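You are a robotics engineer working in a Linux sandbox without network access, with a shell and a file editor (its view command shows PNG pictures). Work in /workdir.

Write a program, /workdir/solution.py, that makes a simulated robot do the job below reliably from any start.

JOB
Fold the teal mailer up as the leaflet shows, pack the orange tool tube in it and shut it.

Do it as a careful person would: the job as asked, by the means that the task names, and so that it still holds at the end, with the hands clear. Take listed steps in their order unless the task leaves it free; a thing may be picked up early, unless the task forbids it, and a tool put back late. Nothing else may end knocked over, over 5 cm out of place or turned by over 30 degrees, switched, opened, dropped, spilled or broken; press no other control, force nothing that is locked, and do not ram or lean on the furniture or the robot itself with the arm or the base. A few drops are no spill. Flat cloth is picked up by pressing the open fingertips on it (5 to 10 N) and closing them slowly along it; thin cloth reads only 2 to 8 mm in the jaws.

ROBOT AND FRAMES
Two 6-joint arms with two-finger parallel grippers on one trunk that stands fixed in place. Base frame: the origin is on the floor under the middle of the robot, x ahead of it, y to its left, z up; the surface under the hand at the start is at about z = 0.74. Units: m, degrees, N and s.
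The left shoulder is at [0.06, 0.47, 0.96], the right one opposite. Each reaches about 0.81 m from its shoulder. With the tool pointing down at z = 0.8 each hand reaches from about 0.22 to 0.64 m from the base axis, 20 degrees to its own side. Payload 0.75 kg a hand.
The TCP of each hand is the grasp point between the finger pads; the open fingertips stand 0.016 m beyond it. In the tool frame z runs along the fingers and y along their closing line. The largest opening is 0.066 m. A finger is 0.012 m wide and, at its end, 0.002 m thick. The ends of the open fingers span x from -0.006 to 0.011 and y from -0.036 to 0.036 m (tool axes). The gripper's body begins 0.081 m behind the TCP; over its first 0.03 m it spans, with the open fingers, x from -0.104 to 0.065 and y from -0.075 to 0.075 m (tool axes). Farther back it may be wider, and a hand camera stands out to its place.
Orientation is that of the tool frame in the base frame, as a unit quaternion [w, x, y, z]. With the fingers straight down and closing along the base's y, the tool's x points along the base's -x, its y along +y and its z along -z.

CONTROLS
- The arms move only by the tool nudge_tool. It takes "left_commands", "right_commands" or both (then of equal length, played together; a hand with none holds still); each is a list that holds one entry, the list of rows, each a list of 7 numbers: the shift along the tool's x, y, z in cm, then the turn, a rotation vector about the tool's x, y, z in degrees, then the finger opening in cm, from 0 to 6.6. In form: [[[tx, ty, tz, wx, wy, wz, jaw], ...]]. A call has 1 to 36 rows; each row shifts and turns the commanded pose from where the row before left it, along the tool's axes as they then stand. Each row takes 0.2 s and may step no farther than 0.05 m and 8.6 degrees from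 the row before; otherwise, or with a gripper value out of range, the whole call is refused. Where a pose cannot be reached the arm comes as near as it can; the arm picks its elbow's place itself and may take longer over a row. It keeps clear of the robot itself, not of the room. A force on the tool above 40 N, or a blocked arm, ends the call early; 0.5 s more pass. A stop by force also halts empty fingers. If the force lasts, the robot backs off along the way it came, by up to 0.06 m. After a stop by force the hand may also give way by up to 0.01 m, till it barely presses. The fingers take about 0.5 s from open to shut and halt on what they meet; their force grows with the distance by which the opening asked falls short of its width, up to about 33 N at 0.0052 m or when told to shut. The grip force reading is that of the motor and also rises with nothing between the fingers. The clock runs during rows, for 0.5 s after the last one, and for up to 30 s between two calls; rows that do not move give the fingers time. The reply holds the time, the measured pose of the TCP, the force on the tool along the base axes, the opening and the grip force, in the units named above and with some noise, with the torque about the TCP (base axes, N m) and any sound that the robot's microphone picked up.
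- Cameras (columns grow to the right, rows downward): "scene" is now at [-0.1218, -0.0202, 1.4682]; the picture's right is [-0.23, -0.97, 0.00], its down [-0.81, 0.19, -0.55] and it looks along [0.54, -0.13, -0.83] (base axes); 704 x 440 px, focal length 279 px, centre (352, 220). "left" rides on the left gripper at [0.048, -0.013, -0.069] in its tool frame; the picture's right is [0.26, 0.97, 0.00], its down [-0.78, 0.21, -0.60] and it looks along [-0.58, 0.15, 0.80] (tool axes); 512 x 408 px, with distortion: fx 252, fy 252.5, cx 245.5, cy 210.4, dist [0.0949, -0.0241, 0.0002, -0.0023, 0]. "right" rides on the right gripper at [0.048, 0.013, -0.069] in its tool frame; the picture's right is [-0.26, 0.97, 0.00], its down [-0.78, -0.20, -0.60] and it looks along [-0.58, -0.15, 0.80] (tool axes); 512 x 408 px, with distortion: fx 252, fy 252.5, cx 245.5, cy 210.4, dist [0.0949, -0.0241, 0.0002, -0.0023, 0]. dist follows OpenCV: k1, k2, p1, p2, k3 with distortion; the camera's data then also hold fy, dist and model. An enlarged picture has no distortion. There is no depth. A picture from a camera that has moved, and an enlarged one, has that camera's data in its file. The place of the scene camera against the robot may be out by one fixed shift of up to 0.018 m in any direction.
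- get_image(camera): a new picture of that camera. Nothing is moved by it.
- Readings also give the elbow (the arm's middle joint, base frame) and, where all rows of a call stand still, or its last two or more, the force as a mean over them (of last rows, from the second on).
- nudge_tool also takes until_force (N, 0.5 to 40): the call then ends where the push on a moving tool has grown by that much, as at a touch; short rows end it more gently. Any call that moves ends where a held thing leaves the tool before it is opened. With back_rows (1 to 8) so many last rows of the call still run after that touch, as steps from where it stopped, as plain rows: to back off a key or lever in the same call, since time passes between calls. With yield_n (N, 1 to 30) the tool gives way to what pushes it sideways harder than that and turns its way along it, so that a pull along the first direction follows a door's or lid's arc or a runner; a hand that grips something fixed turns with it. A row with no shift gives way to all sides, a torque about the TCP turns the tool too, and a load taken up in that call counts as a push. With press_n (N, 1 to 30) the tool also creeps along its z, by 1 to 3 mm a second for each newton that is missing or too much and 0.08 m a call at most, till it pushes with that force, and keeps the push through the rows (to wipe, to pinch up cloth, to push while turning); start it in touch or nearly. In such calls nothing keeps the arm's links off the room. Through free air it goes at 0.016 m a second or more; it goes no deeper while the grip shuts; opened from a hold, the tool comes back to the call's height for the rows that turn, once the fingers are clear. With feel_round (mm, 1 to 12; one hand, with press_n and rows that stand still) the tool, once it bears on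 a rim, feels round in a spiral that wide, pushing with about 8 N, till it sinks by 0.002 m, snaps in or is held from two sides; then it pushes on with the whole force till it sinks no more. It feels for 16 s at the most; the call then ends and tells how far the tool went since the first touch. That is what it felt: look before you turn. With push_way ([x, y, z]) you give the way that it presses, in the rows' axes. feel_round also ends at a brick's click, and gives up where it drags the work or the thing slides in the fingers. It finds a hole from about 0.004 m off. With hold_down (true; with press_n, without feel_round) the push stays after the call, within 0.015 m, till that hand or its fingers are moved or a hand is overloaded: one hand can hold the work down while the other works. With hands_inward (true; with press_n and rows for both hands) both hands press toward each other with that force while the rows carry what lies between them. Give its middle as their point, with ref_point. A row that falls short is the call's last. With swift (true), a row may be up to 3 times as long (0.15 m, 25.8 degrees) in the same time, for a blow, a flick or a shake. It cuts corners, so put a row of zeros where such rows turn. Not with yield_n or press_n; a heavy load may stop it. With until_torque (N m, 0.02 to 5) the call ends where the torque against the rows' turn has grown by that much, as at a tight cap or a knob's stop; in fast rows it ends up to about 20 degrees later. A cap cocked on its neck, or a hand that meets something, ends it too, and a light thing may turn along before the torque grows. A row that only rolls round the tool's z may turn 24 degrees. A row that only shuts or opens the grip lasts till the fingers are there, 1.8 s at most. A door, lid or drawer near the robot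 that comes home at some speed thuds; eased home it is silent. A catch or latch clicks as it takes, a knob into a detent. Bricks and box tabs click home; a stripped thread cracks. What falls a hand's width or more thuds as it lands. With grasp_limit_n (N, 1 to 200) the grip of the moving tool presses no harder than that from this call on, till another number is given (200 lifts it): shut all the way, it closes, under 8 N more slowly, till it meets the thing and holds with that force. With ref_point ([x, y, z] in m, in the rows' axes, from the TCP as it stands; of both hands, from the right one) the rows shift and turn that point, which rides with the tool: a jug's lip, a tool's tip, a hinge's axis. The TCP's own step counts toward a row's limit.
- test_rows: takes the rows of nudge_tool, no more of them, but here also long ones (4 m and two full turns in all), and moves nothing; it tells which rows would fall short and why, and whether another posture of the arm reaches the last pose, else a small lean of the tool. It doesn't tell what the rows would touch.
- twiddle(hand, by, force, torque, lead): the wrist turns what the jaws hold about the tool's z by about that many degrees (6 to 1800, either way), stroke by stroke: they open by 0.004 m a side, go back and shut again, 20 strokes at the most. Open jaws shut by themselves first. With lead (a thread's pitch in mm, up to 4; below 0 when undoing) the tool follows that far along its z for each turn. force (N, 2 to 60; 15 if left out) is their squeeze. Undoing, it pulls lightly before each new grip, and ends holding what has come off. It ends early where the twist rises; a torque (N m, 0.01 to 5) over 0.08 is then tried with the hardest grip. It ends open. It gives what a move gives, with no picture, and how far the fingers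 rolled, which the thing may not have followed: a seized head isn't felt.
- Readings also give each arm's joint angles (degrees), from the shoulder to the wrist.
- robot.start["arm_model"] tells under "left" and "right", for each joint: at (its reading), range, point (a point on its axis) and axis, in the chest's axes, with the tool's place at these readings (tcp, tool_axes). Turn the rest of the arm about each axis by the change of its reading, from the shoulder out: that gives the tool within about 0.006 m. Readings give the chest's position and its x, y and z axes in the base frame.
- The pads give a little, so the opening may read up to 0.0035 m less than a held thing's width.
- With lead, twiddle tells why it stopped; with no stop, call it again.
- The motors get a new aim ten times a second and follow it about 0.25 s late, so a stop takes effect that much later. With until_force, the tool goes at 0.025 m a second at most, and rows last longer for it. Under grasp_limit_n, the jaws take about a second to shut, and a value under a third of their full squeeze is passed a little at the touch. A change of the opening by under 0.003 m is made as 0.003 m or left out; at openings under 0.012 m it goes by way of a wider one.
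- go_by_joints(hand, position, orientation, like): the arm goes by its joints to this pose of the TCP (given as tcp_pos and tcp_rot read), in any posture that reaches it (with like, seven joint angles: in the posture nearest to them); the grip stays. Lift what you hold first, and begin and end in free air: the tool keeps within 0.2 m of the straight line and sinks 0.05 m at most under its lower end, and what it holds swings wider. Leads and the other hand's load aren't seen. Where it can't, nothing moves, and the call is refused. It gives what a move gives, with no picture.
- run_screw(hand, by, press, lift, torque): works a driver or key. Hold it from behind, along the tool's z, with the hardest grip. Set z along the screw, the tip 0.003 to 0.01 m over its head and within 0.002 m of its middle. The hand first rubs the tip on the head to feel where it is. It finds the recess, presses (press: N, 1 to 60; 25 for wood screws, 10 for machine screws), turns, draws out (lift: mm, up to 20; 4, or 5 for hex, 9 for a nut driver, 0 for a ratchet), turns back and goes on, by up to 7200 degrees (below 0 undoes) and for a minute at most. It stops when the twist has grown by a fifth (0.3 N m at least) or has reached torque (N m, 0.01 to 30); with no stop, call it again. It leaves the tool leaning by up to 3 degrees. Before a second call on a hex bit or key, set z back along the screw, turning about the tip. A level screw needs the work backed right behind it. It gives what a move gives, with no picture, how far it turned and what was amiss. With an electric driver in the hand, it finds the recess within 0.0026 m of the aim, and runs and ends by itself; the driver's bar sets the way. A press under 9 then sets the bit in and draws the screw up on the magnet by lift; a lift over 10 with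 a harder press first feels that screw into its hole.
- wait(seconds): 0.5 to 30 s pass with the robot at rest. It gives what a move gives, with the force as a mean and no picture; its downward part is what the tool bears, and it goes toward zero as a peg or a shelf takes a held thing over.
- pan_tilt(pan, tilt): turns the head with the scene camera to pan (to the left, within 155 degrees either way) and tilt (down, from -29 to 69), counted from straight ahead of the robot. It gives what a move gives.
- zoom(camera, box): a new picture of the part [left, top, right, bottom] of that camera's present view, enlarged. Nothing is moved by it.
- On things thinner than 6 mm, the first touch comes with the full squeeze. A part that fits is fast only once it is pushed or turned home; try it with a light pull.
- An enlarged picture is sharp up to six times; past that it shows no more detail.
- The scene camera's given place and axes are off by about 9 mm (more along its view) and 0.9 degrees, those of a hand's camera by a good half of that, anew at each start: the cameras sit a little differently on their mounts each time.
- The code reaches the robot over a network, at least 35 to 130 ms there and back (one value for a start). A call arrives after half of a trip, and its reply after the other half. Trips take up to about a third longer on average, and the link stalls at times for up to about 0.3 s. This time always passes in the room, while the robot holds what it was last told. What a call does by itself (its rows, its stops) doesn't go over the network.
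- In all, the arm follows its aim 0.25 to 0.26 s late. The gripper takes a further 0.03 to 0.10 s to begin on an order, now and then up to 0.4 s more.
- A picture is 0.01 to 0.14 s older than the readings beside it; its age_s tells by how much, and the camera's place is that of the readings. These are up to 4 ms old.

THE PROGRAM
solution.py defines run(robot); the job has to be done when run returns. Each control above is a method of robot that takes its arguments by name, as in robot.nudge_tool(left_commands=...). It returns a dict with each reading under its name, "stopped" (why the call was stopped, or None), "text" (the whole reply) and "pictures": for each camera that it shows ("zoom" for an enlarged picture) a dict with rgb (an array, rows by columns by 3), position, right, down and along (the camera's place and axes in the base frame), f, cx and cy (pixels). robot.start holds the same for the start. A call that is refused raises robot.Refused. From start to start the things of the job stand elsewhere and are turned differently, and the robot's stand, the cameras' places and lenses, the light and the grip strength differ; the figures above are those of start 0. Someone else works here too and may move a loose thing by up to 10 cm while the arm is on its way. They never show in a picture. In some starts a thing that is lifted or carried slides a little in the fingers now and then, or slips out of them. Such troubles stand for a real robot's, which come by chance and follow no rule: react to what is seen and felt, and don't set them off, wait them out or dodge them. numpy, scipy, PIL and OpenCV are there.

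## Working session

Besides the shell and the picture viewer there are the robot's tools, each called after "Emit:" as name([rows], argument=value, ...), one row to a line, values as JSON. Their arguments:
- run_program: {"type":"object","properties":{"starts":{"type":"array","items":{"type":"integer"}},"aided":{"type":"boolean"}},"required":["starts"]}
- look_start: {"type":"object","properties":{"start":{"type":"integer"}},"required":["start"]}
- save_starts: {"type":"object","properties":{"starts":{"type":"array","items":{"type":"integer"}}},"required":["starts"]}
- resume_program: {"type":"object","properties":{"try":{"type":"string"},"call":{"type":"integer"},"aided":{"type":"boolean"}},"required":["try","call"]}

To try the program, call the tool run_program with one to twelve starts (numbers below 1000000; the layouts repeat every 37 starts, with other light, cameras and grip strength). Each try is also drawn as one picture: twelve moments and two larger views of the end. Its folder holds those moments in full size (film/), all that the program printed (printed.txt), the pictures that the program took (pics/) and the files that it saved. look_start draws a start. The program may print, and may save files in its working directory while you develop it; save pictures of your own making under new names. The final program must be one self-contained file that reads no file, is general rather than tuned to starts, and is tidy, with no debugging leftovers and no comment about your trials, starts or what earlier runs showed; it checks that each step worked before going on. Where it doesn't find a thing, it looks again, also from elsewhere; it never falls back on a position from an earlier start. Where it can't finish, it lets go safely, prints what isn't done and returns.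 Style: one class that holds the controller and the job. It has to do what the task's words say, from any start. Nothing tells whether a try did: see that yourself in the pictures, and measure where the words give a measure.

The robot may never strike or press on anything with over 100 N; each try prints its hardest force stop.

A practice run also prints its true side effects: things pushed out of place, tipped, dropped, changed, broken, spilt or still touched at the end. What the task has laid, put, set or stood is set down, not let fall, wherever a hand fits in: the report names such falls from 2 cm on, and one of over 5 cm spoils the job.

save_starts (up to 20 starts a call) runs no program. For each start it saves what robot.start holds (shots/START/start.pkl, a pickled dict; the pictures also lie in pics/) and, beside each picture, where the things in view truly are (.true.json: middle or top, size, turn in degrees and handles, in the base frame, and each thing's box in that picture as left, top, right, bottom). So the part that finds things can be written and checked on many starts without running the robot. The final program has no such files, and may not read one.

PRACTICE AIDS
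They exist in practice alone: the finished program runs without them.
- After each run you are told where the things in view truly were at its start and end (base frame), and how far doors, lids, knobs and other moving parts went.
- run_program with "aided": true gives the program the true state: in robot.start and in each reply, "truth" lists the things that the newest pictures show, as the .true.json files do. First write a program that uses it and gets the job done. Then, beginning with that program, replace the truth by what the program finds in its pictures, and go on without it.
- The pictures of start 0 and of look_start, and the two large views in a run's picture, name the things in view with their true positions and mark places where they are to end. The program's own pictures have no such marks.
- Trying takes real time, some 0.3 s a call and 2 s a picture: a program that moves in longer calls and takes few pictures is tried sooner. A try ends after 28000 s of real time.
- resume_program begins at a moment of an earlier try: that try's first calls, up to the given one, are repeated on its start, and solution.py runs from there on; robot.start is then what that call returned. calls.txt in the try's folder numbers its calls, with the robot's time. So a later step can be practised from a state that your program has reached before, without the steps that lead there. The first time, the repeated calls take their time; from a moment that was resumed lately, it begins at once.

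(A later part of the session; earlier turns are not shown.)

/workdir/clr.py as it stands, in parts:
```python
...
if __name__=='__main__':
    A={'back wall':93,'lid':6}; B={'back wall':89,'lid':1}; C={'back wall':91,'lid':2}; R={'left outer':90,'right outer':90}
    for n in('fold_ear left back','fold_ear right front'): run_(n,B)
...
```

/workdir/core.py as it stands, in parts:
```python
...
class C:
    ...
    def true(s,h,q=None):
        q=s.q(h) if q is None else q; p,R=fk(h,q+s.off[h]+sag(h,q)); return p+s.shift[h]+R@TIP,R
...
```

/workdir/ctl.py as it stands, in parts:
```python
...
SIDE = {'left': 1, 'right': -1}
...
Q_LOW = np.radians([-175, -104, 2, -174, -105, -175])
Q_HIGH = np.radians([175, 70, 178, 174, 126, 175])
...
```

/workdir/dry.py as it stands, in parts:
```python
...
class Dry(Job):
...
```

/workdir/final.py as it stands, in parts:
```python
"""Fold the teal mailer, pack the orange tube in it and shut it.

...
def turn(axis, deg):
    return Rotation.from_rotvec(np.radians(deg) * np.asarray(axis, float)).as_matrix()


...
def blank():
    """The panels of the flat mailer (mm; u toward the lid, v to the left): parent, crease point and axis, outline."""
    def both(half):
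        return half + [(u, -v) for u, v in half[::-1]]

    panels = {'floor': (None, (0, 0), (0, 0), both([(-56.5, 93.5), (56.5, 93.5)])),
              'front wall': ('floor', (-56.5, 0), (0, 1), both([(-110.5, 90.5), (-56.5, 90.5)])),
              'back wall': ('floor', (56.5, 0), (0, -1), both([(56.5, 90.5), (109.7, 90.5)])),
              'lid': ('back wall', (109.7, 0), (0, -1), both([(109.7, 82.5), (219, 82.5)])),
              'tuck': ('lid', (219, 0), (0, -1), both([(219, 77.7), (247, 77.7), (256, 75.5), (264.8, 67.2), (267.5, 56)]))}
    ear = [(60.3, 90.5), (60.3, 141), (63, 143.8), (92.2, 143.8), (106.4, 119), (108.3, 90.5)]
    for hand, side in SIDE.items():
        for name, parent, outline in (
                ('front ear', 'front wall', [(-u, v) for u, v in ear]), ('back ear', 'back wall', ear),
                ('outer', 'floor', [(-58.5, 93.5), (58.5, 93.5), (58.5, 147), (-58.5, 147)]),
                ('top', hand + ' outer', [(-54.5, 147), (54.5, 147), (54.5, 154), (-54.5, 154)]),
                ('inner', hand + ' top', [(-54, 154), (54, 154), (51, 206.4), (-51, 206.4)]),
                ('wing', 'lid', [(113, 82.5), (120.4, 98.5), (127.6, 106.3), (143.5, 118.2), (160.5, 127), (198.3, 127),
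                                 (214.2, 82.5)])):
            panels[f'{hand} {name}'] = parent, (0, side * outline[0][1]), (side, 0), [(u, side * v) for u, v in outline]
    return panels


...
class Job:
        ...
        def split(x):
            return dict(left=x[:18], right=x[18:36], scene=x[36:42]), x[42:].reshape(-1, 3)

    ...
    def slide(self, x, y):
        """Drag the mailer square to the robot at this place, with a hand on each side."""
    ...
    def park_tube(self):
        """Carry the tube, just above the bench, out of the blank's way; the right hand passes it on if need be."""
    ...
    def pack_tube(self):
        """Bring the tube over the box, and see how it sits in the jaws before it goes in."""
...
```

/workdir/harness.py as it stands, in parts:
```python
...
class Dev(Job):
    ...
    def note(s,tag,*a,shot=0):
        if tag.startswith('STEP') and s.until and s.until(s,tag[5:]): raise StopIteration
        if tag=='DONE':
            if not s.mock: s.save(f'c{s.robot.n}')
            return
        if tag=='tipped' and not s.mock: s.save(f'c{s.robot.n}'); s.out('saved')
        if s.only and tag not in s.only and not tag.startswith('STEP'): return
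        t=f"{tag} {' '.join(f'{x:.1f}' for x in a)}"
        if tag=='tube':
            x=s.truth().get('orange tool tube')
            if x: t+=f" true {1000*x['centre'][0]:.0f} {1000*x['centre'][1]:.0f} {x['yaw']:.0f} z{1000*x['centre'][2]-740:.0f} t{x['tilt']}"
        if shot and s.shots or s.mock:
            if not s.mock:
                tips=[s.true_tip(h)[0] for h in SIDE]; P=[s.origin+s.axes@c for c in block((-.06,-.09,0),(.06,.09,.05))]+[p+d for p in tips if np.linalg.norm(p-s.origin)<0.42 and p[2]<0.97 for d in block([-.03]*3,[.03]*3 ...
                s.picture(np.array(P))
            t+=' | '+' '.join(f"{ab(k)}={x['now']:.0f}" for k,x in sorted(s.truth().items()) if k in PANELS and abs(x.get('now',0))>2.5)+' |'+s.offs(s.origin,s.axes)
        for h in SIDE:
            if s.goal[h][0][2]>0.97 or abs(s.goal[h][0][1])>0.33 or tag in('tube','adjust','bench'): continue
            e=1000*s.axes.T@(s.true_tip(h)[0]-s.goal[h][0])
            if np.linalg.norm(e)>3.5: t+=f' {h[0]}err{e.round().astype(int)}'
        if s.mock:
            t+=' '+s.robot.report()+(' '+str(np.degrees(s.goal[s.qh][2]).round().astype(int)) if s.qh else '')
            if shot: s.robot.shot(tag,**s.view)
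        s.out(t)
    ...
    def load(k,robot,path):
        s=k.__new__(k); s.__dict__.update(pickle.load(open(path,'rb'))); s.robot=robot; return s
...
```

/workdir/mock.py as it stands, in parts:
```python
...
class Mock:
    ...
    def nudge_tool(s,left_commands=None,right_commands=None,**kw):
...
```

```bash
cd /workdir; cat dry.py | head -60; sed -n '135,410p' ops.py
```

```text
"""kinematic dry run: joint margins of each op over poses and faults"""
from harness import *
import ctl,inspect,collections
ctl.Q_LOW[:]=-9; ctl.Q_HIGH[:]=9
class Null:
    Refused=KeyError
    def wait(s,**k): pass
class Dry(Job):
    def __init__(s,x,y,h,fault):
        s.fault=fault; s.origin=np.array([x,y,TABLE]); s.axes=turn(Z,h); s.end=1; s.angles=dict(FLAT); s.robot=Null(); s.jaw={k:0 for k in SIDE}; s.push={k:0*Z for k in SIDE}; s.goal={}; s.rec=[]; s.w=2.5; s.doubted=0*Z; s.clicks=0; s.tabs=Counter(); s.stands=dict(back=0,front=0); s.overfold=dict(back=148,front=153)
        for k in SIDE: s.jump(k,s.home(k,REST))
    def log(s,h,q):
        f=[x.function for x in inspect.stack(0)[2:7] if x.function not in('move','reach','follow','leave','approach','let_go','carry','hold_down','jump')][0]; s.rec.append((f,h,np.degrees(q)))
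    def jump(s,h,way,near=UPRIGHT): s.goal[h]=(*way[:2],s.solve(h,*way[:2],near)); s.log(h,[s.goal[h][2]])
    def move(s,ways,speed=150,hold=0,spin=33,**k):
        for h,st in s.plan(ways,max(speed,150),spin).items(): s.log(h,[s.goal[h][2]]+[a[2] for a in st]); s.goal[h]=st[-1][:3]; s.jaw[h]=st[-1][4]; s.push[h]=st[-1][5]
    def joints(s,h): return s.goal[h][2]
    def width(s,h): return s.w if s.jaw[h]<1 else s.jaw[h]
    def note(s,*a,**k): pass
    def look(s,*c):
        for n in c:
            if 'ear' in n: s.angles[n]=15
            elif 'wall' in n: s.angles[n]=145
            elif n!='lid': s.angles[n+' inner']=12
    def spot_tube(s,near,*a,**k): return (near,s.axes)
def ops_(s,name):
    if name=='pack': s.w=25; s.tube=np.array([.49,np.random.choice([.35,.41]),.74]),turn(Z,np.random.uniform(0,360)); return s.pack_tube()
    a=name.split()
    if a[0]=='centre': s.w=25; s.tube=s.origin+[-.01,.015,0],s.axes; return s.centre_tube()
    if a[0]=='relid': s.angles.update(lid=int(a[1]),tuck=70); return s.shut_lid()
    if a[0]=='reside': s.angles[a[1]+' outer']=int(a[2]); return s.fold_side(a[1])
    if a[0]=='nudge': s.angles[a[1]+' wall']=int(a[2]); return s.nudge_wall(a[1],int(a[3]))
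    if a[0]=='fold_ear': s.angles[f'{a[1]} {a[2]} ear']=-25
    getattr(s,a[0])(*a[1:])
def test(name,xs,ys,n=14,hh=4):
    rng=np.random.default_rng(1); W=collections.defaultdict(list); bad=[]
    for i in range(n):
        x,y,h=xs[i%2],ys[i//2%2],hh*(1 if i//4%2 else -1); s=Dry(x,y,h,{k:rng.normal(size=18)*ARM_DOUBT*0.8 for k in SIDE})
        try: ops_(s,name)
        except RuntimeError as e: bad.append((x,y,h,s.rec[-1][0],str(e)[4:9]))
        for f,hand,q in s.rec: W[f,hand].append([q[:,2].min(),abs(q[:,3]).max(),abs(q[:,5]).max(),q[:,4].min(),q[:,4].max(),abs(np.diff(q,axis=0)).max() if len(q)>1 else 0,q[:,1].max(),x,y,h,abs(q[:,4]).min()])
    t=''
    for k,v in W.items():
        v=np.array(v); c=[('q3',0,v[:,0].argmin(),v[:,0].min()<30),('q4',1,v[:,1].argmax(),v[:,1].max()>168),('q6',2,v[:,2].argmax(),v[:,2].max()>168),('q5',3,v[:,3].argmin(),v[:,3].min()<-100),('q5',4,v[:,4].argmax(),v[:,4].max()>120),('step',5,v[:,5].argmax(),v[:,5].max()>30),('q2',6,v[:,6].argmax(),v[:,6].max()>66),('|q5|',10,v[:,10].argmin(),v[:,10].min()<14)]
        e=' '.join(f'{n_}={v[i,j]:.0f}@{v[i,7]:.2f},{v[i,8]:.2f},{v[i,9]:.0f}' for n_,j,i,b in c if b)
        if e: t+=f'\n    {k[0]} {k[1]}: {e}'
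    print(name,f'BAD {len(bad)} {bad[:3]}' if bad else 'ok',t)
if __name__=='__main__':
    A=sys.argv[1:]
    for name,xs,ys in [('fold_wall back',(.27,.37),(-.02,.02)),('fold_wall front',(.41,.43),(-.02,.02))]+[(n,(.375,.395),(-.006,.048)) for n in ('nudge back 91 70','nudge front 91 70','nudge back 80 100','nudge front 80 100','fold_ear left back','fold_ear left front','fold_ear right back','fold_ear right front','fold_side left','fold_side right','fold_wing left','fold_wing right','pack','shut_lid','centre','relid 40','relid 58','relid 70','reside left 50','reside right 50','reside left 90','reside right 90')]:
        if not A or any(a in name for a in A): test(name,xs,ys,8)
        def spot(r, z, inward=0, down=0):
            return self.at(hand, (hinge[0], hinge[1] + r, z), R, 66, (0, -inward, -down), finger)

        self.reach({hand: [spot(length + 10, 80), spot(length + 9, 10)]}, near=near)
        self.move({hand: [spot(length + 7, 2), spot(length + 6, -2, 0, 3)]}, 30, 2)
        z = self.where(hand, finger)[2]
        self.move({hand: [spot(length - 1.5, z - 0.8, 4, 1), spot(length - 1.5, z - 0.8, 9)]}, 20, 2)
        give, r = self.where(hand, finger)[1] - hinge[1] - length, length - 1.5      # the whole mailer gives a little
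        self.note('pry', z, give, shot=1)
        arc = [(a, np.interp(a, [20, 50], [9, 3])) for a in (4, 9, 14, 20, *np.linspace(28, top, 4))]
        self.move({hand: [spot(give + r * cos(a) + 1.5 * sin(a), z + 1.5 + r * sin(a) - 1.5 * cos(a), f * cos(a), f * sin(a))
                          for a, f in arc]}, 30, 5)
        self.note('pried', shot=1)
        self.move({hand: [spot((r + 12) * cos(top), (r + 12) * sin(top)), spot(length + 15, 25)]}, 80)

    # ------------------------------------------------------ the end walls

    def fork(self, hand, wall, r, v, behind, jaw=66, push=(0, 0, 0), lag=0):
        """The outer fingertip behind the wall at that angle, the hand reaching in from the side."""
        rise, swing = (np.interp(wall, (0, 20, 45, 75, 115, 140), row) for row in (
            (34, 28, 10, 0, 0, -5), (0, 3, 22, 30, 31, 32)))
        F = turn(-Y, wall)
        R = turn(-Y, wall - lag) @ turn(X, rise) @ turn(Z, -swing) @ lean(90, 90)
        return self.at(hand, np.array([56.5, 0, 1.5]) + F @ [r, v, -behind], R, jaw, F @ push, finger=1)

    def fold_wall(self, end):
        self.end = ENDS[end]
        self.hold('right', *(((-16, 10, 3), (0, 0, -168), 21) if end == 'back' else ((14, 22, 3), (40, 4, -3))))
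        self.raise_wall('left', end + ' wall', f'left {end} ear')
        if end == 'back':      # the lid is off the table now, so there is room to come away from the robot's deck
            self.drag(0.375 - self.origin[0], *SIDE)
        self.tip_wall('left')
        self.press_wall('right', end + ' wall', self.overfold[end])
        self.overfold[end] += 4      # in case that it has to be done again

    def raise_wall(self, hand, wall, ear):
        """Pry the ear up, lift the wall by it, then get a finger behind the wall itself and grip it."""
        way = lambda a, v, behind=2, r=42, jaw=66: self.fork(hand, a, r, v, behind, jaw, lag=min(a / 4, 5, 16 - a / 3))
        first = np.clip(self.angles[wall] - 8 + 1.1 * min(self.angles[ear], 0), 9, 55)
        if self.angles[wall] > 15:
            self.reach({hand: [way(first, 200, -50, 90), way(first, 165)]}, near=-UPRIGHT)
        else:
            if self.angles[ear] < 9.5:
                self.pry(hand, (78, 90.5), 53.5, 36, lean(90, 15))
                self.leave(hand, up=30)
                self.look(ear)
                if self.angles[ear] < 9.5:
                    raise RuntimeError(f'the {ear} did not come up')
            self.reach({hand: [way(0, 200, -60, 38), way(0, 165, -14, 38)]}, near=-UPRIGHT)
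            self.move({hand: [way(0, 145, -5, 38), way(0, 120, -2, 38), way(0, 89, -1, 38)]}, 50, 1)
            self.note('under', *self.where(hand, 1), shot=1)
            self.move({hand: [way(a, 88, r=38) for a in (10, 20, 30, 42)]}, 25, 3)
            self.note('up', *self.where(hand, 1), shot=1)
            self.move({hand: [way(20, 92)]}, 30)
        self.move({hand: [way(first, 96), way(first, 76)]}, 30, 1)
        self.note('in', *self.where(hand, 1), shot=1)
        arc = ((25, 76), (40, 76, 2, 42, 55), (55, 76, 2, 43, 32), (62, 76, 2, 43, 12))
        self.follow(hand, [way(*a) for a in arc if a[0] > first], rounds=2)
        self.note('arc', *self.where(hand, 1), shot=1)
        self.move({hand: [way(62, 76, 3, 43, 0)]}, hold=3, trim=0)
        self.note('grip', *self.where(hand), self.width(hand), shot=1)
        if self.width(hand) < 1:
            raise RuntimeError(f'the {wall} is not in the jaws')

    def on_wall(self, hand):
        """How far the fingertips are from the end wall's crease, and at what angle."""
        u, _, z = self.where(hand) - [56.5, 0, 1.5]
        return np.hypot(u, z), np.degrees(np.arctan2(z, u))

    def tip_wall(self, hand):
        """Lead the gripped wall past the upright; the push toward its crease keeps the floor on the table."""
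        def way(a, r=43):
            down, lag, drive = (np.interp(a, (55, 80, 100, 140), row) for row in ((2, 18, 20, 10), (-5, -8, -4, 8), (1, 4, 6, 10)))
            return self.fork(hand, a, r, 77, 1.5, 0, (-down, 0, drive), lag)

        holder = OTHER[hand]
        self.move({hand: [way(70), way(82)]}, 20, 1, 20)
        self.move({holder: [self.rise(holder, 1), self.rise(holder, 10)]}, 40)
        self.holder = None
        tip, R, _ = self.goal[holder]
        self.move({holder: [(tip + self.axes @ step, R, 0, 0 * Z) for step in ([-0.02, 0, 0.07], [-0.03, 0.18 * SIDE[holder], 0.1])]})
        self.leave(holder, up=10)
        self.note('alone', *self.where(hand), shot=1)
        r = np.clip(self.on_wall(hand)[0], 35, 43)
        self.move({hand: [way(a, r) for a in (95, 108, 122, 135)]}, 20, 1, 20)
        self.note('tipped', *self.where(hand), self.width(hand))

    def press_wall(self, hand, wall, most):
        """Take the tipped wall over from the other hand and press it so far that it springs back to upright."""
        def way(a, force=0, gap=0, r=43, ahead=0):
            return self.at(hand, np.array([56.5, 0, 1.5]) + turn(-Y, a) @ [r, v, -2 - gap], R, 0, (-ahead, 0, -force), pose=pose)

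        def reached():      # the card's middle lies 5.8 mm under the fingertips' middle
            self.angles.update(unbent)
            self.check_place(25, 12)
            r, angle = self.on_wall(hand)
            self.angles[wall] = angle + np.degrees(5.8 / r)
            return self.angles[wall]

        other, R, dwell = OTHER[hand], lean(65, 20), 0
        unbent = {name: angle for name, angle in self.angles.items() if 'wall' not in name}
        v, force = (22, 9) if wall == 'front wall' else (-10, 13)      # the front wall has a notch in its middle
        if self.width(other) < 1:
            raise RuntimeError(f'the {wall} has slipped from the jaws')
        self.angles[wall] = 130
        self.look()
        pose, gripped = (self.origin, self.axes), np.clip(self.on_wall(other)[0], 33, 45)
        self.reach({hand: [self.at(hand, (50, 170, 150), R), self.at(hand, (45, v, 80), R), way(133, 0, 14)]})
        self.move({hand: [way(134), way(139, 12, ahead=5)]}, 30)
        self.note('both', *self.where(hand), shot=1)
        # From a steep wall the mailer would shoot away under one finger, so the other hand follows with a light grip.
        follower, self.angles[wall] = self.fork(other, 145, gripped, 77, 1.5, 0, (-6, 0, 0), 16), 142
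        for push in (16, 21, 25):
            self.move({hand: [way(146, push, ahead=5)], other: [follower]}, 10, 3, grasp_limit_n=10)
            angle = reached()
            self.note('deep', angle, *self.where(hand), self.width(other), shot=1)
            if angle > 141.5:
                break
        pose = self.origin, self.axes
        self.move({hand: [way(147, push, ahead=2), way(148, force + 3)],
                   other: [self.fork(other, 145, *place, 9, 16, lag=16) for place in ((gripped, 77), (85, 155))]}, 80, grasp_limit_n=200)
        self.note('handed', *self.where(hand), shot=1)
        self.leave(other, up=30)
        self.angles[wall] = 148
        for _ in range(10):
            self.move({hand: [way(most + 3, force)]}, 25, 6)
            short = most - reached()
            self.note('pressed', force, short, *self.where(hand), shot=1)
            dwell += int(short < 1.5) + int(short < -3)
            if dwell >= 4:
                break
            force = np.clip(force + 0.9 * np.clip(short, -4, 5), 3, 27)
        pose, r = (self.origin, self.axes), np.clip(self.on_wall(hand)[0], 32, 43)
        self.move({hand: [way(135, 6, r=r), way(120, 2, r=r), way(100, r=r + 2), way(85), way(80, 0, 10)]}, 30)
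        self.angles.update({**unbent, wall: 88})
        self.move({hand: [self.at(hand, (85, 60, 70), R), self.at(hand, (85, 190, 130), R)]})
        self.leave(hand, up=10)

    def nudge_wall(self, end, to):
        """Push a standing wall in or out to an angle; the crease's friction keeps part of that."""
        hand, now = 'left', self.angles[end + ' wall']
        R, side = turn(-Y, 84) @ turn(Z, -33) @ lean(90, 90), np.sign(to - now)

        def way(wall, v, r=40, push=0):
            F = turn(-Y, wall)
            return self.at(hand, np.array([56.5, 0, 1.5]) + F @ [r, v, -3 * side], R, 0, F @ Z * push * side)

        self.hold('right', (-12, 22, 3), (140, 7, 183))
        self.end, clear = ENDS[end], now - 24 * side
        self.reach({hand: [way(clear, 200, 125), way(clear, 140, 80)]}, near=-UPRIGHT)
        self.move({hand: [way(clear, 72)]}, 80)
        self.move({hand: [way(to, 72, push=3)]}, 30, 8)
        self.note('pushed', *self.where(hand), shot=1)
        self.move({hand: [way(now - 12 * side, 72)]}, 15)
        self.move({hand: [way(clear, 72), way(clear, 150, 85)]}, 80)
        self.leave(hand, up=30)
        self.let_go('right')

    def fold_ear(self, hand, end):
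        """Sweep the ear inward with one finger, low down so that its wall stays put, then pinch it to the wall."""
        def way(n, v, jaw, r=24, wall=84, push=(0, 0, 0)):
            F = turn(-Y, wall)
            R = turn(-Y, 85) @ turn(Z, -32) @ lean(90, 90)
            return self.at(hand, np.array([56.5, 0, 1.5]) + F @ [r, v, n], R, jaw, F @ push, -1)

        self.hold(OTHER[hand], (-12, 22, 3), (140, 7, 183))
        self.end, ear = ENDS[end], min(self.angles[f'{hand} {end} ear'], 0)
        back = 53 * sin(ear) - 14
        self.reach({hand: [way(0, 200, 0, 130), way(back, 180, 0, 80)]}, near=-UPRIGHT)
        self.move({hand: [way(back, 170, 0, 55), way(back, 90 + 38 * cos(ear), 0)]}, 100, 1)
        for a in ((back / 2, 130, 0), (4, 133, 14), (19, 127, 30), (29, 115, 42), (32, 100, 46), (30, 86, 44, 25), (22, 75, 36, 26)):
            self.move({hand: [way(*a)]}, 35, 1)
            self.note('sweep', shot=a[0] in (19, 32, 22))
        self.move({hand: [way(3, 75, 0, 26, 89, (0, -3, 0))]}, hold=3)
        self.note('pinched', *self.where(hand), self.width(hand), shot=1)
        self.move({hand: [way(22, 74, 36, 25, 89), way(26, 100, 36, 25, 89), way(24, 160, 36, 75)]}, 60)
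        self.leave(hand, up=30)
        self.let_go(OTHER[hand])

    # ----------------------------------------------------- the side walls

    @staticmethod
    def astride(tilt, pitch):
        """The tool across a side wall, leaning outward, its camera bracket toward the front."""
        return lean(90, tilt) @ turn(Y, pitch) @ turn(Z, 180)

    def roller(self, hand, outer, bend, r, push, s=42, tilt=None, jaw=None):
        """One fingertip on the side flap's last panel and the other behind its outer wall, at these crease angles."""
        way = lambda a: np.array([0, cos(a), sin(a)])
        hinge = np.array([-26, 93.5, 1.5])
        inner = hinge + 53.5 * way(outer) + 7 * way(outer + bend / 2) + s * way(outer + bend) - 2 * way(outer + bend + 90)
        if tilt is None:
            span = inner - (hinge + r * way(outer) - 2 * way(outer + 90))
            tilt, jaw = np.degrees(np.arctan2(span[2], -span[1])), np.linalg.norm(span) - 1.5
        return self.at(hand, inner, self.astride(max(tilt, 5), 11), jaw, (0, *push), finger=1)

    def fold_side(self, hand):
        self.hold(OTHER[hand], *FLOOR_HOLD)
        clicks = self.clicks
        if self.rolled(hand):
            self.reach({hand: [self.at(hand, (-26, v, z), self.astride(5, 11), 30) for v, z in ((190, 130), (90, 75))]}, near=-UPRIGHT)
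            self.move({hand: [self.at(hand, (-26, 90, 23), self.astride(5, 11), 30)]}, 60)
        else:
            self.tabs[hand] = 0
            if self.angles[hand + ' outer'] < 25:
                self.raise_side(hand)
            else:
                self.reach({hand: [self.roller(hand, 25, 16, 0, (0, 0), s=75, tilt=60, jaw=50)]}, near=-UPRIGHT)
            self.roll_side(hand)
        self.latch_side(hand)
        self.tabs[hand] += self.clicks - clicks
        self.let_go(OTHER[hand])

    def raise_side(self, hand):
        """Pry the flap's end up, reach under it and stand the outer wall up."""
        flat = lambda v, z: self.at(hand, (-10, v, z), self.astride(57, 0), 66, finger=-1)

        def way(a, tilt, gap=0, r=42):
            p = np.array([-10, 93.5, 1.5]) + turn(X, a) @ [0, r, -2.5 - gap]
            return self.at(hand, p, self.astride(tilt, 0), 66, finger=-1)

        self.pry(hand, (0, 150), 56.5, 55, self.astride(15, 0), -UPRIGHT)
        self.move({hand: [flat(235, 40)]}, 80)
        self.look(hand)
        if self.angles[hand + ' top'] + self.angles[hand + ' inner'] + 2 * self.angles[hand + ' outer'] < 5:
            raise RuntimeError(f'the {hand} flap did not come up')
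        self.move({hand: [flat(222, 6)]}, 80)
        self.move({hand: [flat(205, 3), flat(190, 4), flat(170, 10), flat(150, 14), flat(135, 14)]}, 40, 1)
        self.note('under', *self.where(hand, -1), shot=1)
        self.move({hand: [way(45, 50), way(65, 44), way(84, 36)]}, 40, 5)
        self.note('up', *self.where(hand, -1), shot=1)
        self.move({hand: [way(60, 40), way(40, 44), way(40, 44, 6), way(40, 50, 18, 125)]}, 80)
        self.note('free', shot=1)

    def roll_side(self, hand):
        """Roll the flap over the ears and down inside them."""
        way = lambda *a, **k: self.roller(hand, *a, **k)
        self.move({hand: [way(25, 16, 0, (0, 0), s=75, tilt=60, jaw=50), way(31, 16, 0, (0, 0), s=40, tilt=64, jaw=50)]}, 80)
        for a in ((58, 28, 0, (-2, 0)), (74, 48, 0, (-3, -1))):
            self.move({hand: [way(*a, s=40, tilt=64, jaw=52)]}, 40, 1, 20)
            self.note('roll', *a[:2], *self.where(hand, 1), shot=a[0] > 60)
        for a in ((85, 75, 44, (-5, -2)), (87, 110, 38, (-5, -4)), (87, 140, 25, (-5, -4)), (88, 158, 17, (-4, -1))):
            self.move({hand: [way(*a)]}, 30, 1, 20)
            self.note('roll', *a[:2], *self.where(hand, 1), shot=1)
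            if self.miss(hand) > 13:
                raise RuntimeError(f'the {hand} flap has caught on the ears')

    def latch_side(self, hand):
        """Pinch the doubled wall, so that its tabs stand over their slots, then press its top till they click in."""
        def way(z, push=0, jaw=0, u=-26, v=90, tilt=5):
            return self.at(hand, (u, v, z), self.astride(tilt, 11), jaw, push * Z)

        for enough in (9.3, 9.3, 9.8, 10.3, 10.3):
            self.move({hand: [way(20, 1)]}, 30, 3, grasp_limit_n=200)
            width = self.width(hand)
            self.note('pinch', *self.where(hand), width, shot=1)
            if width < enough:
                break
            v = 96 - width / 2      # the tabs rub on the floor; leaning the jaws outward lifts the inner wall off it
            self.move({hand: [way(21, 1, v=v, tilt=np.clip(width + 1, 13, 19))]}, 30, 2, 20)
            self.note('lean', *self.where(hand), self.width(hand), shot=1)
            self.move({hand: [way(21, 1, v=v)]}, 30, 1, 20, grasp_limit_n=8)
        self.move({hand: [way(18, -6), way(15, -17)]}, 20, 3, grasp_limit_n=10)
        self.note('shear', *self.where(hand), self.width(hand), shot=1)
        self.move({hand: [way(15, -6), way(15, 0, 26)]}, hold=1, grasp_limit_n=200)
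        top = lambda z, push=0: way(z, push, 0, -15, 87.5, 8)
        self.move({hand: [way(70, 0, 26), top(68)]}, 80, 1)
        self.note('open', shot=1)
        self.move({hand: [top(57, -4), top(56, -18)]}, 30, 4)
        self.note('seated', *self.where(hand), shot=1)
        self.move({hand: [top(57), top(75)]}, 50)
        self.leave(hand, up=30)

    # ------------------------------------------------------------ the tube

    def take_tube(self, hand, R):
```

```bash
cd /workdir && export OMP_NUM_THREADS=1 && sed -i 's/s.doubted=0\*Z;/s.doubted=0*Z; s.holder=None; s.gap=.218; s.foot=.62; s.parking=np.array([.49,.41,.74]);/' dry.py && time python3 dry.py 2>&1 | cut -c1-220
```

```text
fold_wall back BAD 2 [(0.27, 0.02, 4, 'press_wall', 'right'), (0.37, 0.02, 4, 'press_wall', 'right')] 
    press_wall right: q3=27@0.27,0.02,-4 q2=68@0.27,0.02,-4
fold_wall front ok 
nudge back 91 70 ok 
nudge front 91 70 ok 
nudge back 80 100 ok 
nudge front 80 100 ok 
fold_ear left back ok 
fold_ear left front ok 
fold_ear right back ok 
fold_ear right front ok 
fold_side left ok 
    roll_side left: q4=169@0.38,-0.01,-4
    latch_side left: q4=170@0.38,-0.01,-4
fold_side right ok 
    pry right: q4=171@0.40,0.05,4
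    roll_side right: q4=173@0.40,0.05,4
    latch_side right: q4=174@0.40,0.05,4
fold_wing left ok 
fold_wing right ok 
pack ok 
shut_lid ok 
centre ok 
relid 40 ok 
relid 58 ok 
relid 70 ok 
reside left 50 ok 
    roll_side left: q4=169@0.38,-0.01,-4
    latch_side left: q4=170@0.38,-0.01,-4
reside right 50 ok 
    roll_side right: q4=173@0.40,0.05,4
    latch_side right: q4=174@0.40,0.05,4
reside left 90 ok 
    fold_side left: q4=171@0.38,-0.01,-4
    latch_side left: q4=170@0.38,-0.01,-4
reside right 90 ok 
    fold_side right: q4=175@0.40,0.05,4
    latch_side right: q4=174@0.40,0.05,4
real	0m3.303s
user	0m3.084s
sys	0m0.098s
```

```bash
cd /workdir && export OMP_NUM_THREADS=1 && cat > dry2.py <<'E'
from dry import *
import json,glob
ctl.Q_LOW[:]=np.radians([-175,-104,2,-174,-105,-175]); ctl.Q_HIGH[:]=np.radians([175,70,178,174,126,175])
P=[]
for f in glob.glob('shots/*/pics/000_scene.true.json')+glob.glob('shots/*/000_scene.true.json'):
    T={t['name']:t for t in json.load(open(f))} if isinstance(json.load(open(f)),list) else {t['name']:t for t in json.load(open(f))['things']}
    if 'teal mailer' in T and 'orange tool tube' in T:
        m,t=T['teal mailer'],T['orange tool tube']; P.append((*m['centre'][:2],m['yaw']+90,*t['centre'][:2],t['yaw']))
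P=np.unique(np.round(P,3),axis=0)
def report(name,cases):
    n=0; R=[]; tugs=0; bad=[]
    for tag,s,f in cases:
        n+=1; s.rec=[]
        try: f(s)
        except RuntimeError as e: bad.append((tag,str(e)[:22])); continue
        tugs+=any(k[0] in('hold','tug','drag') for k in s.rec)
        w=min(((abs(q[:,4]).min(),abs(np.diff(q[:,3])).max(),k,h) for k,h,q in s.rec if len(q)>1)); R.append((round(w[0]),round(w[1]),*w[2:],tag))
    R.sort(key=lambda r:r[0]); m=np.array([r[0] for r in R])
    print(name,n,'tugs',tugs,'bad',len(bad),bad[:2],'|q5|<5,10,15:',(m<5).sum(),(m<10).sum(),(m<15).sum(),R[:3])
rng=np.random.default_rng(0); F=lambda:{k:rng.normal(size=18)*ARM_DOUBT*0.8 for k in SIDE}
def first(spread):
    for p in np.repeat(P,4,0):
        x,y,h=p[:3]+rng.uniform(-1,1,3)*spread; x0=rng.uniform(.28,.345); yield np.round([x,y,h,x0],2).tolist(),Dry(x,y,h,F()),lambda s:s.slide(x0,0)
def later(ang,x0,x1,y1,sp=.015):
    for i in range(60):
        x,y,h=np.array([x0,0,0])+rng.uniform(-1,1,3)*[sp,sp,8]; s=Dry(x,y,h,F()); s.angles.update(ang); yield np.round([x,y,h],2).tolist(),s,lambda s:s.slide(x1,rng.uniform(*y1))
def park(sp):
    for p in np.repeat(P,3,0):
        s=Dry(.3,0,0,F()); s.w=25; x,y,h=p[3:]+rng.uniform(-1,1,3)*[sp,sp,400*sp]; s.tube=np.array([x,y,.74]),turn(Z,h); s.parking[1]=rng.choice([.36,.41]); yield np.round([x,y,h],2).tolist(),s,lambda s:s.park_tube()
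def pack(sp):
    for i in range(100):
        s=Dry(.385,rng.uniform(0,.04),0,F()); s.w=25; x,y,h=[.49,rng.choice([.36,.41]),0]+rng.uniform(-1,1,3)*[sp,sp,180]; s.tube=np.array([x,y,.74]),turn(Z,h); yield np.round([x,y,h],2).tolist(),s,lambda s:s.pack_tube()
if __name__=='__main__':
    print(len(P),P.min(0),P.max(0))
    report('first',first([.005,.005,1])); report('first moved',first([.06,.06,10]))
    B={'back wall':85}; report('to front',later(B,.375,.42,(0,0))); report('to home',later(B,.41,.385,(0,.04))); report('home moved',later(B,.385,.385,(0,.04),.08))
    L={**B,'left outer':90}; report('one side',later(L,.385,.385,(0,.04),.06)); report('both',later({**L,'right outer':90},.385,.385,(0,.04),.06))
    report('park',park(0)); report('park moved',park(.07)); report('pack',pack(.03))
E
python3 dry2.py 2>&1 | cut -c1-330
```

```text
37 [   0.241   -0.22   -37.       0.429    0.007 -170.   ] [  0.402   0.133  37.      0.588   0.275 180.   ]
first 148 tugs 3 bad 0 [] |q5|<5,10,15: 1 9 23 [(4, 1, 'slide', 'right', [0.39, -0.11, -37.02, 0.32]), (5, 1, 'slide', 'right', [0.39, -0.11, -37.53, 0.33]), (6, 1, 'slide', 'left', [0.26, 0.13, 36.73, 0.29])]
first moved 148 tugs 1 bad 2 [([0.39, -0.13, -32.93, 0.28], 'the right hand cannot '), ([0.43, -0.1, -33.37, 0.3], 'the right hand cannot ')] |q5|<5,10,15: 0 3 24 [(5, 2, 'slide', 'right', [0.33, -0.12, -33.89, 0.31]), (6, 1, 'slide', 'left', [0.22, 0.01, 29.89, 0.3]), (9, 0, 'slide', 'right', [0.25, -0.02, -34.35, 0.33])]
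to front 60 tugs 0 bad 0 [] |q5|<5,10,15: 0 0 0 [(20, 0, 'slide', 'right', [0.37, 0.01, -7.32]), (21, 0, 'slide', 'left', [0.36, -0.0, 5.79]), (22, 0, 'slide', 'left', [0.37, -0.01, 5.38])]
to home 60 tugs 0 bad 0 [] |q5|<5,10,15: 0 0 0 [(25, 2, 'slide', 'left', [0.42, 0.01, 7.53]), (26, 1, 'slide', 'left', [0.4, 0.01, 1.8]), (26, 0, 'slide', 'right', [0.4, 0.01, -7.64])]
home moved 60 tugs 0 bad 0 [] |q5|<5,10,15: 0 0 0 [(17, 0, 'slide', 'left', [0.33, -0.02, 6.92]), (17, 0, 'slide', 'left', [0.34, 0.03, 6.86]), (18, 0, 'slide', 'right', [0.32, -0.05, -6.58])]
one side 60 tugs 0 bad 0 [] |q5|<5,10,15: 0 0 0 [(17, 0, 'slide', 'left', [0.33, 0.01, 3.95]), (18, 0, 'slide', 'left', [0.33, -0.03, 7.85]), (18, 0, 'slide', 'left', [0.34, 0.0, 4.2])]
both 60 tugs 0 bad 0 [] |q5|<5,10,15: 0 0 1 [(14, 0, 'slide', 'left', [0.35, 0.04, 5.36]), (15, 0, 'slide', 'right', [0.33, -0.06, -2.97]), (16, 0, 'slide', 'left', [0.34, 0.05, 3.34])]
park 111 tugs 0 bad 0 [] |q5|<5,10,15: 1 3 6 [(4, 3, 'park_tube', 'left', [0.44, 0.14, -35.0]), (6, 1, 'park_tube', 'left', [0.44, 0.14, -35.0]), (9, 4, 'park_tube', 'left', [0.52, 0.22, -32.0])]
park moved 111 tugs 0 bad 1 [([0.64, -0.0, 170.57], 'the tube is out of rea')] |q5|<5,10,15: 0 8 15 [(5, 2, 'park_tube', 'left', [0.49, 0.2, -35.23]), (7, 27, 'park_tube', 'left', [0.61, 0.03, -28.47]), (8, 0, 'take_tube', 'left', [0.46, 0.31, -22.43])]
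pack 100 tugs 0 bad 0 [] |q5|<5,10,15: 0 0 0 [(19, 0, 'pack_tube', 'left', [0.48, 0.37, 169.0]), (20, 0, 'pack_tube', 'left', [0.48, 0.42, -159.97]), (20, 0, 'pack_tube', 'left', [0.46, 0.34, 81.41])]
```

```bash
cd /workdir && cat > solution.py <<'E'
import numpy as np
def run(robot):
    def show(r):
        print(r['left_tcp_pos'],r['left_joint angles'],r['right_tcp_pos'],r['stopped'],[l for l in r['text'].split('\n') if 'reach' in l], [k for k in r if 'left' not in k and 'right' not in k])
    show(robot.start)
    z=[[[0,0,0,0,0,0,0]]*2]
    show(robot.nudge_tool(left_commands=z,right_commands=z))
    for k in range(3):
        b=[[[0,0,-0.5,0,0,0,0]]*4]
        show(robot.nudge_tool(left_commands=b,right_commands=b))
E
```

```text
(no output)
```

Emit:
resume_program(try="088_start155", call=58)

```text
start 155: the program ran to its end; ended at 91 s after 4 calls; force stops 0; side effects: none; picture: runs/091_start155/film.png
truly, at the start (base frame, m): teal mailer middle [0.402, -0.082, 0.741], turned -127.0 degrees; orange tool tube middle [0.518, 0.199, 0.753], turned 27.0 degrees; teal mailer inside top [0.405, -0.084, 0.743], turned -127.0 degrees; teal mailer right outer wall middle [0.33, -0.178, 0.741], turned to -0.0 degrees (shut 90.0, open 0.0); teal mailer right wall top middle [0.312, -0.202, 0.741], turned to 0.0 degrees (shut 90.0, open 0.0); teal mailer right inner wall middle [0.294, -0.225, 0.741], turned to 0.0 degrees (shut 90.0, open 0.0); teal mailer right front ear middle [0.268, -0.125, 0.741], turned to -0.0 degrees (shut 90.0, open 0.0); teal mailer left front ear middle [0.405, 0.059, 0.741], turned to -0.0 degrees (shut 90.0, open 0.0); teal mailer right back ear middle [0.398, -0.223, 0.741], turned to 0.0 degrees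 (shut 90.0, open 0.0); teal mailer front wall middle [0.336, -0.032, 0.741], turned to 0.0 degrees (shut 90.0, open 0.0); teal mailer back wall middle [0.468, -0.132, 0.741], turned to -0.0 degrees (shut 90.0, open 0.0); teal mailer left wall top middle [0.492, 0.038, 0.741], turned to 0.0 degrees (shut 90.0, open 0.0); teal mailer left outer wall middle [0.474, 0.014, 0.741], turned to -0.0 degrees (shut 90.0, open 0.0); teal mailer left inner wall middle [0.509, 0.062, 0.741], turned to 0.0 degrees (shut 90.0, open 0.0); teal mailer right lid wing middle [0.474, -0.262, 0.741], turned to 0.0 degrees (shut 90.0, open 0.0); red hose plug middle [0.334, -0.369, 0.747], turned 0.0 degrees
truly, at the end (base frame, m): teal mailer middle [0.35, 0.003, 0.742], turned -90.0 degrees; orange tool tube middle [0.484, 0.409, 0.753], turned 57.0 degrees; teal mailer inside top [0.354, 0.003, 0.743], turned -90.0 degrees; teal mailer left front ear middle [0.269, 0.118, 0.742], turned to 0.0 degrees (shut 90.0, open 0.0); teal mailer left wall top middle [0.35, 0.153, 0.742], turned to 0.3 degrees (shut 90.0, open 0.0); teal mailer right wall top middle [0.349, -0.147, 0.742], turned to 0.7 degrees (shut 90.0, open 0.0); teal mailer right outer wall middle [0.349, -0.117, 0.741], turned to -0.0 degrees (shut 90.0, open 0.0); teal mailer left inner wall middle [0.351, 0.182, 0.742], turned to -0.0 degrees (shut 90.0, open 0.0); teal mailer left outer wall middle [0.35, 0.123, 0.742], turned to 0.0 degrees (shut 90.0, open 0.0); teal mailer right inner wall middle [0.349, -0.176, 0.742], turned to -0.0 degrees (shut 90.0, open 0.0); teal mailer right back ear middle [0.431, -0.112, 0.742], turned to 0.1 degrees (shut 90.0, open 0.0); teal mailer right front ear middle [0.268, -0.111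, 0.742], turned to 0.1 degrees (shut 90.0, open 0.0); teal mailer front wall middle [0.267, 0.004, 0.742], turned to 0.1 degrees (shut 90.0, open 0.0); teal mailer left back ear middle [0.432, 0.118, 0.742], turned to 0.0 degrees (shut 90.0, open 0.0); teal mailer back wall middle [0.433, 0.003, 0.742], turned to 0.0 degrees (shut 90.0, open 0.0); teal mailer right lid wing middle [0.515, -0.099, 0.742], turned to 0.0 degrees (shut 90.0, open 0.0)
truly, parts that move: teal mailer right outer wall turns from 90 (shut) to 0 (open) degrees: -0 at the start, -0 to -0 on the way, -0 at the end; teal mailer right wall top turns from 90 (shut) to 0 (open) degrees: 0 at the start, 0 to 0.7 on the way, 0.7 at the end; teal mailer right inner wall turns from 90 (shut) to 0 (open) degrees: 0 at the start, 0 to 0 on the way, -0 at the end; teal mailer right front ear turns from 90 (shut) to 0 (open) degrees: -0 at the start, -0 to 0.1 on the way, 0.1 at the end; teal mailer left front ear turns from 90 (shut) to 0 (open) degrees: -0 at the start, -0 to -0 on the way, 0 at the end; teal mailer right back ear turns from 90 (shut) to 0 (open) degrees: 0 at the start, 0 to 0.1 on the way, 0.1 at the end; teal mailer front wall turns from 90 (shut) to 0 (open) degrees: 0 at the start, 0 to 0.1 on the way, 0.1 at the end; teal mailer back wall turns from 90 (shut) to 0 (open) degrees: -0 at the start, -0 to -0 on the way, 0 at the end
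[0.2983, 0.1206, 0.798] [55.4, 19.9, 0.0, 128.5, 143.9, 1.1, 15.2] [0.3529, -0.1219, 0.8145] None ["left hand out of reach, approached as far as the arm can: row 2 (row 2: the arm can't take that pose from this posture; short by 0.015 m and 0.0 degrees)"] ['stopped', 'text', 't', 'chest position', 'chest axes', 'head pan, tilt', 'pictures', 'arm_model']
[0.2974, 0.1211, 0.7977] [55.4, 19.9, 0.0, 128.6, 141.4, 1.1, 17.4] [0.3531, -0.1217, 0.815] None [] ['stopped', 'text', 't', 'chest position', 'chest axes', 'head pan, tilt', 'pictures']
[0.2912, 0.1282, 0.8143] [55.5, 15.8, 0.0, 131.2, 122.2, 0.9, 37.0] [0.3541, -0.1256, 0.8333] None [] ['stopped', 'text', 't', 'chest position', 'chest axes', 'head pan, tilt', 'pictures']
[0.2855, 0.1382, 0.8303] [55.3, 11.4, 0.0, 134.1, 94.7, 1.0, 64.4] [0.3559, -0.1311, 0.854] None [] ['stopped', 'text', 't', 'chest position', 'chest axes', 'head pan, tilt', 'pictures']
[0.2791, 0.151, 0.8478] [54.9, 6.6, 0.0, 134.5, 10.2, 7.2, 148.6] [0.3577, -0.1392, 0.8725] None [] ['stopped', 'text', 't', 'chest position', 'chest axes', 'head pan, tilt', 'pictures']
```

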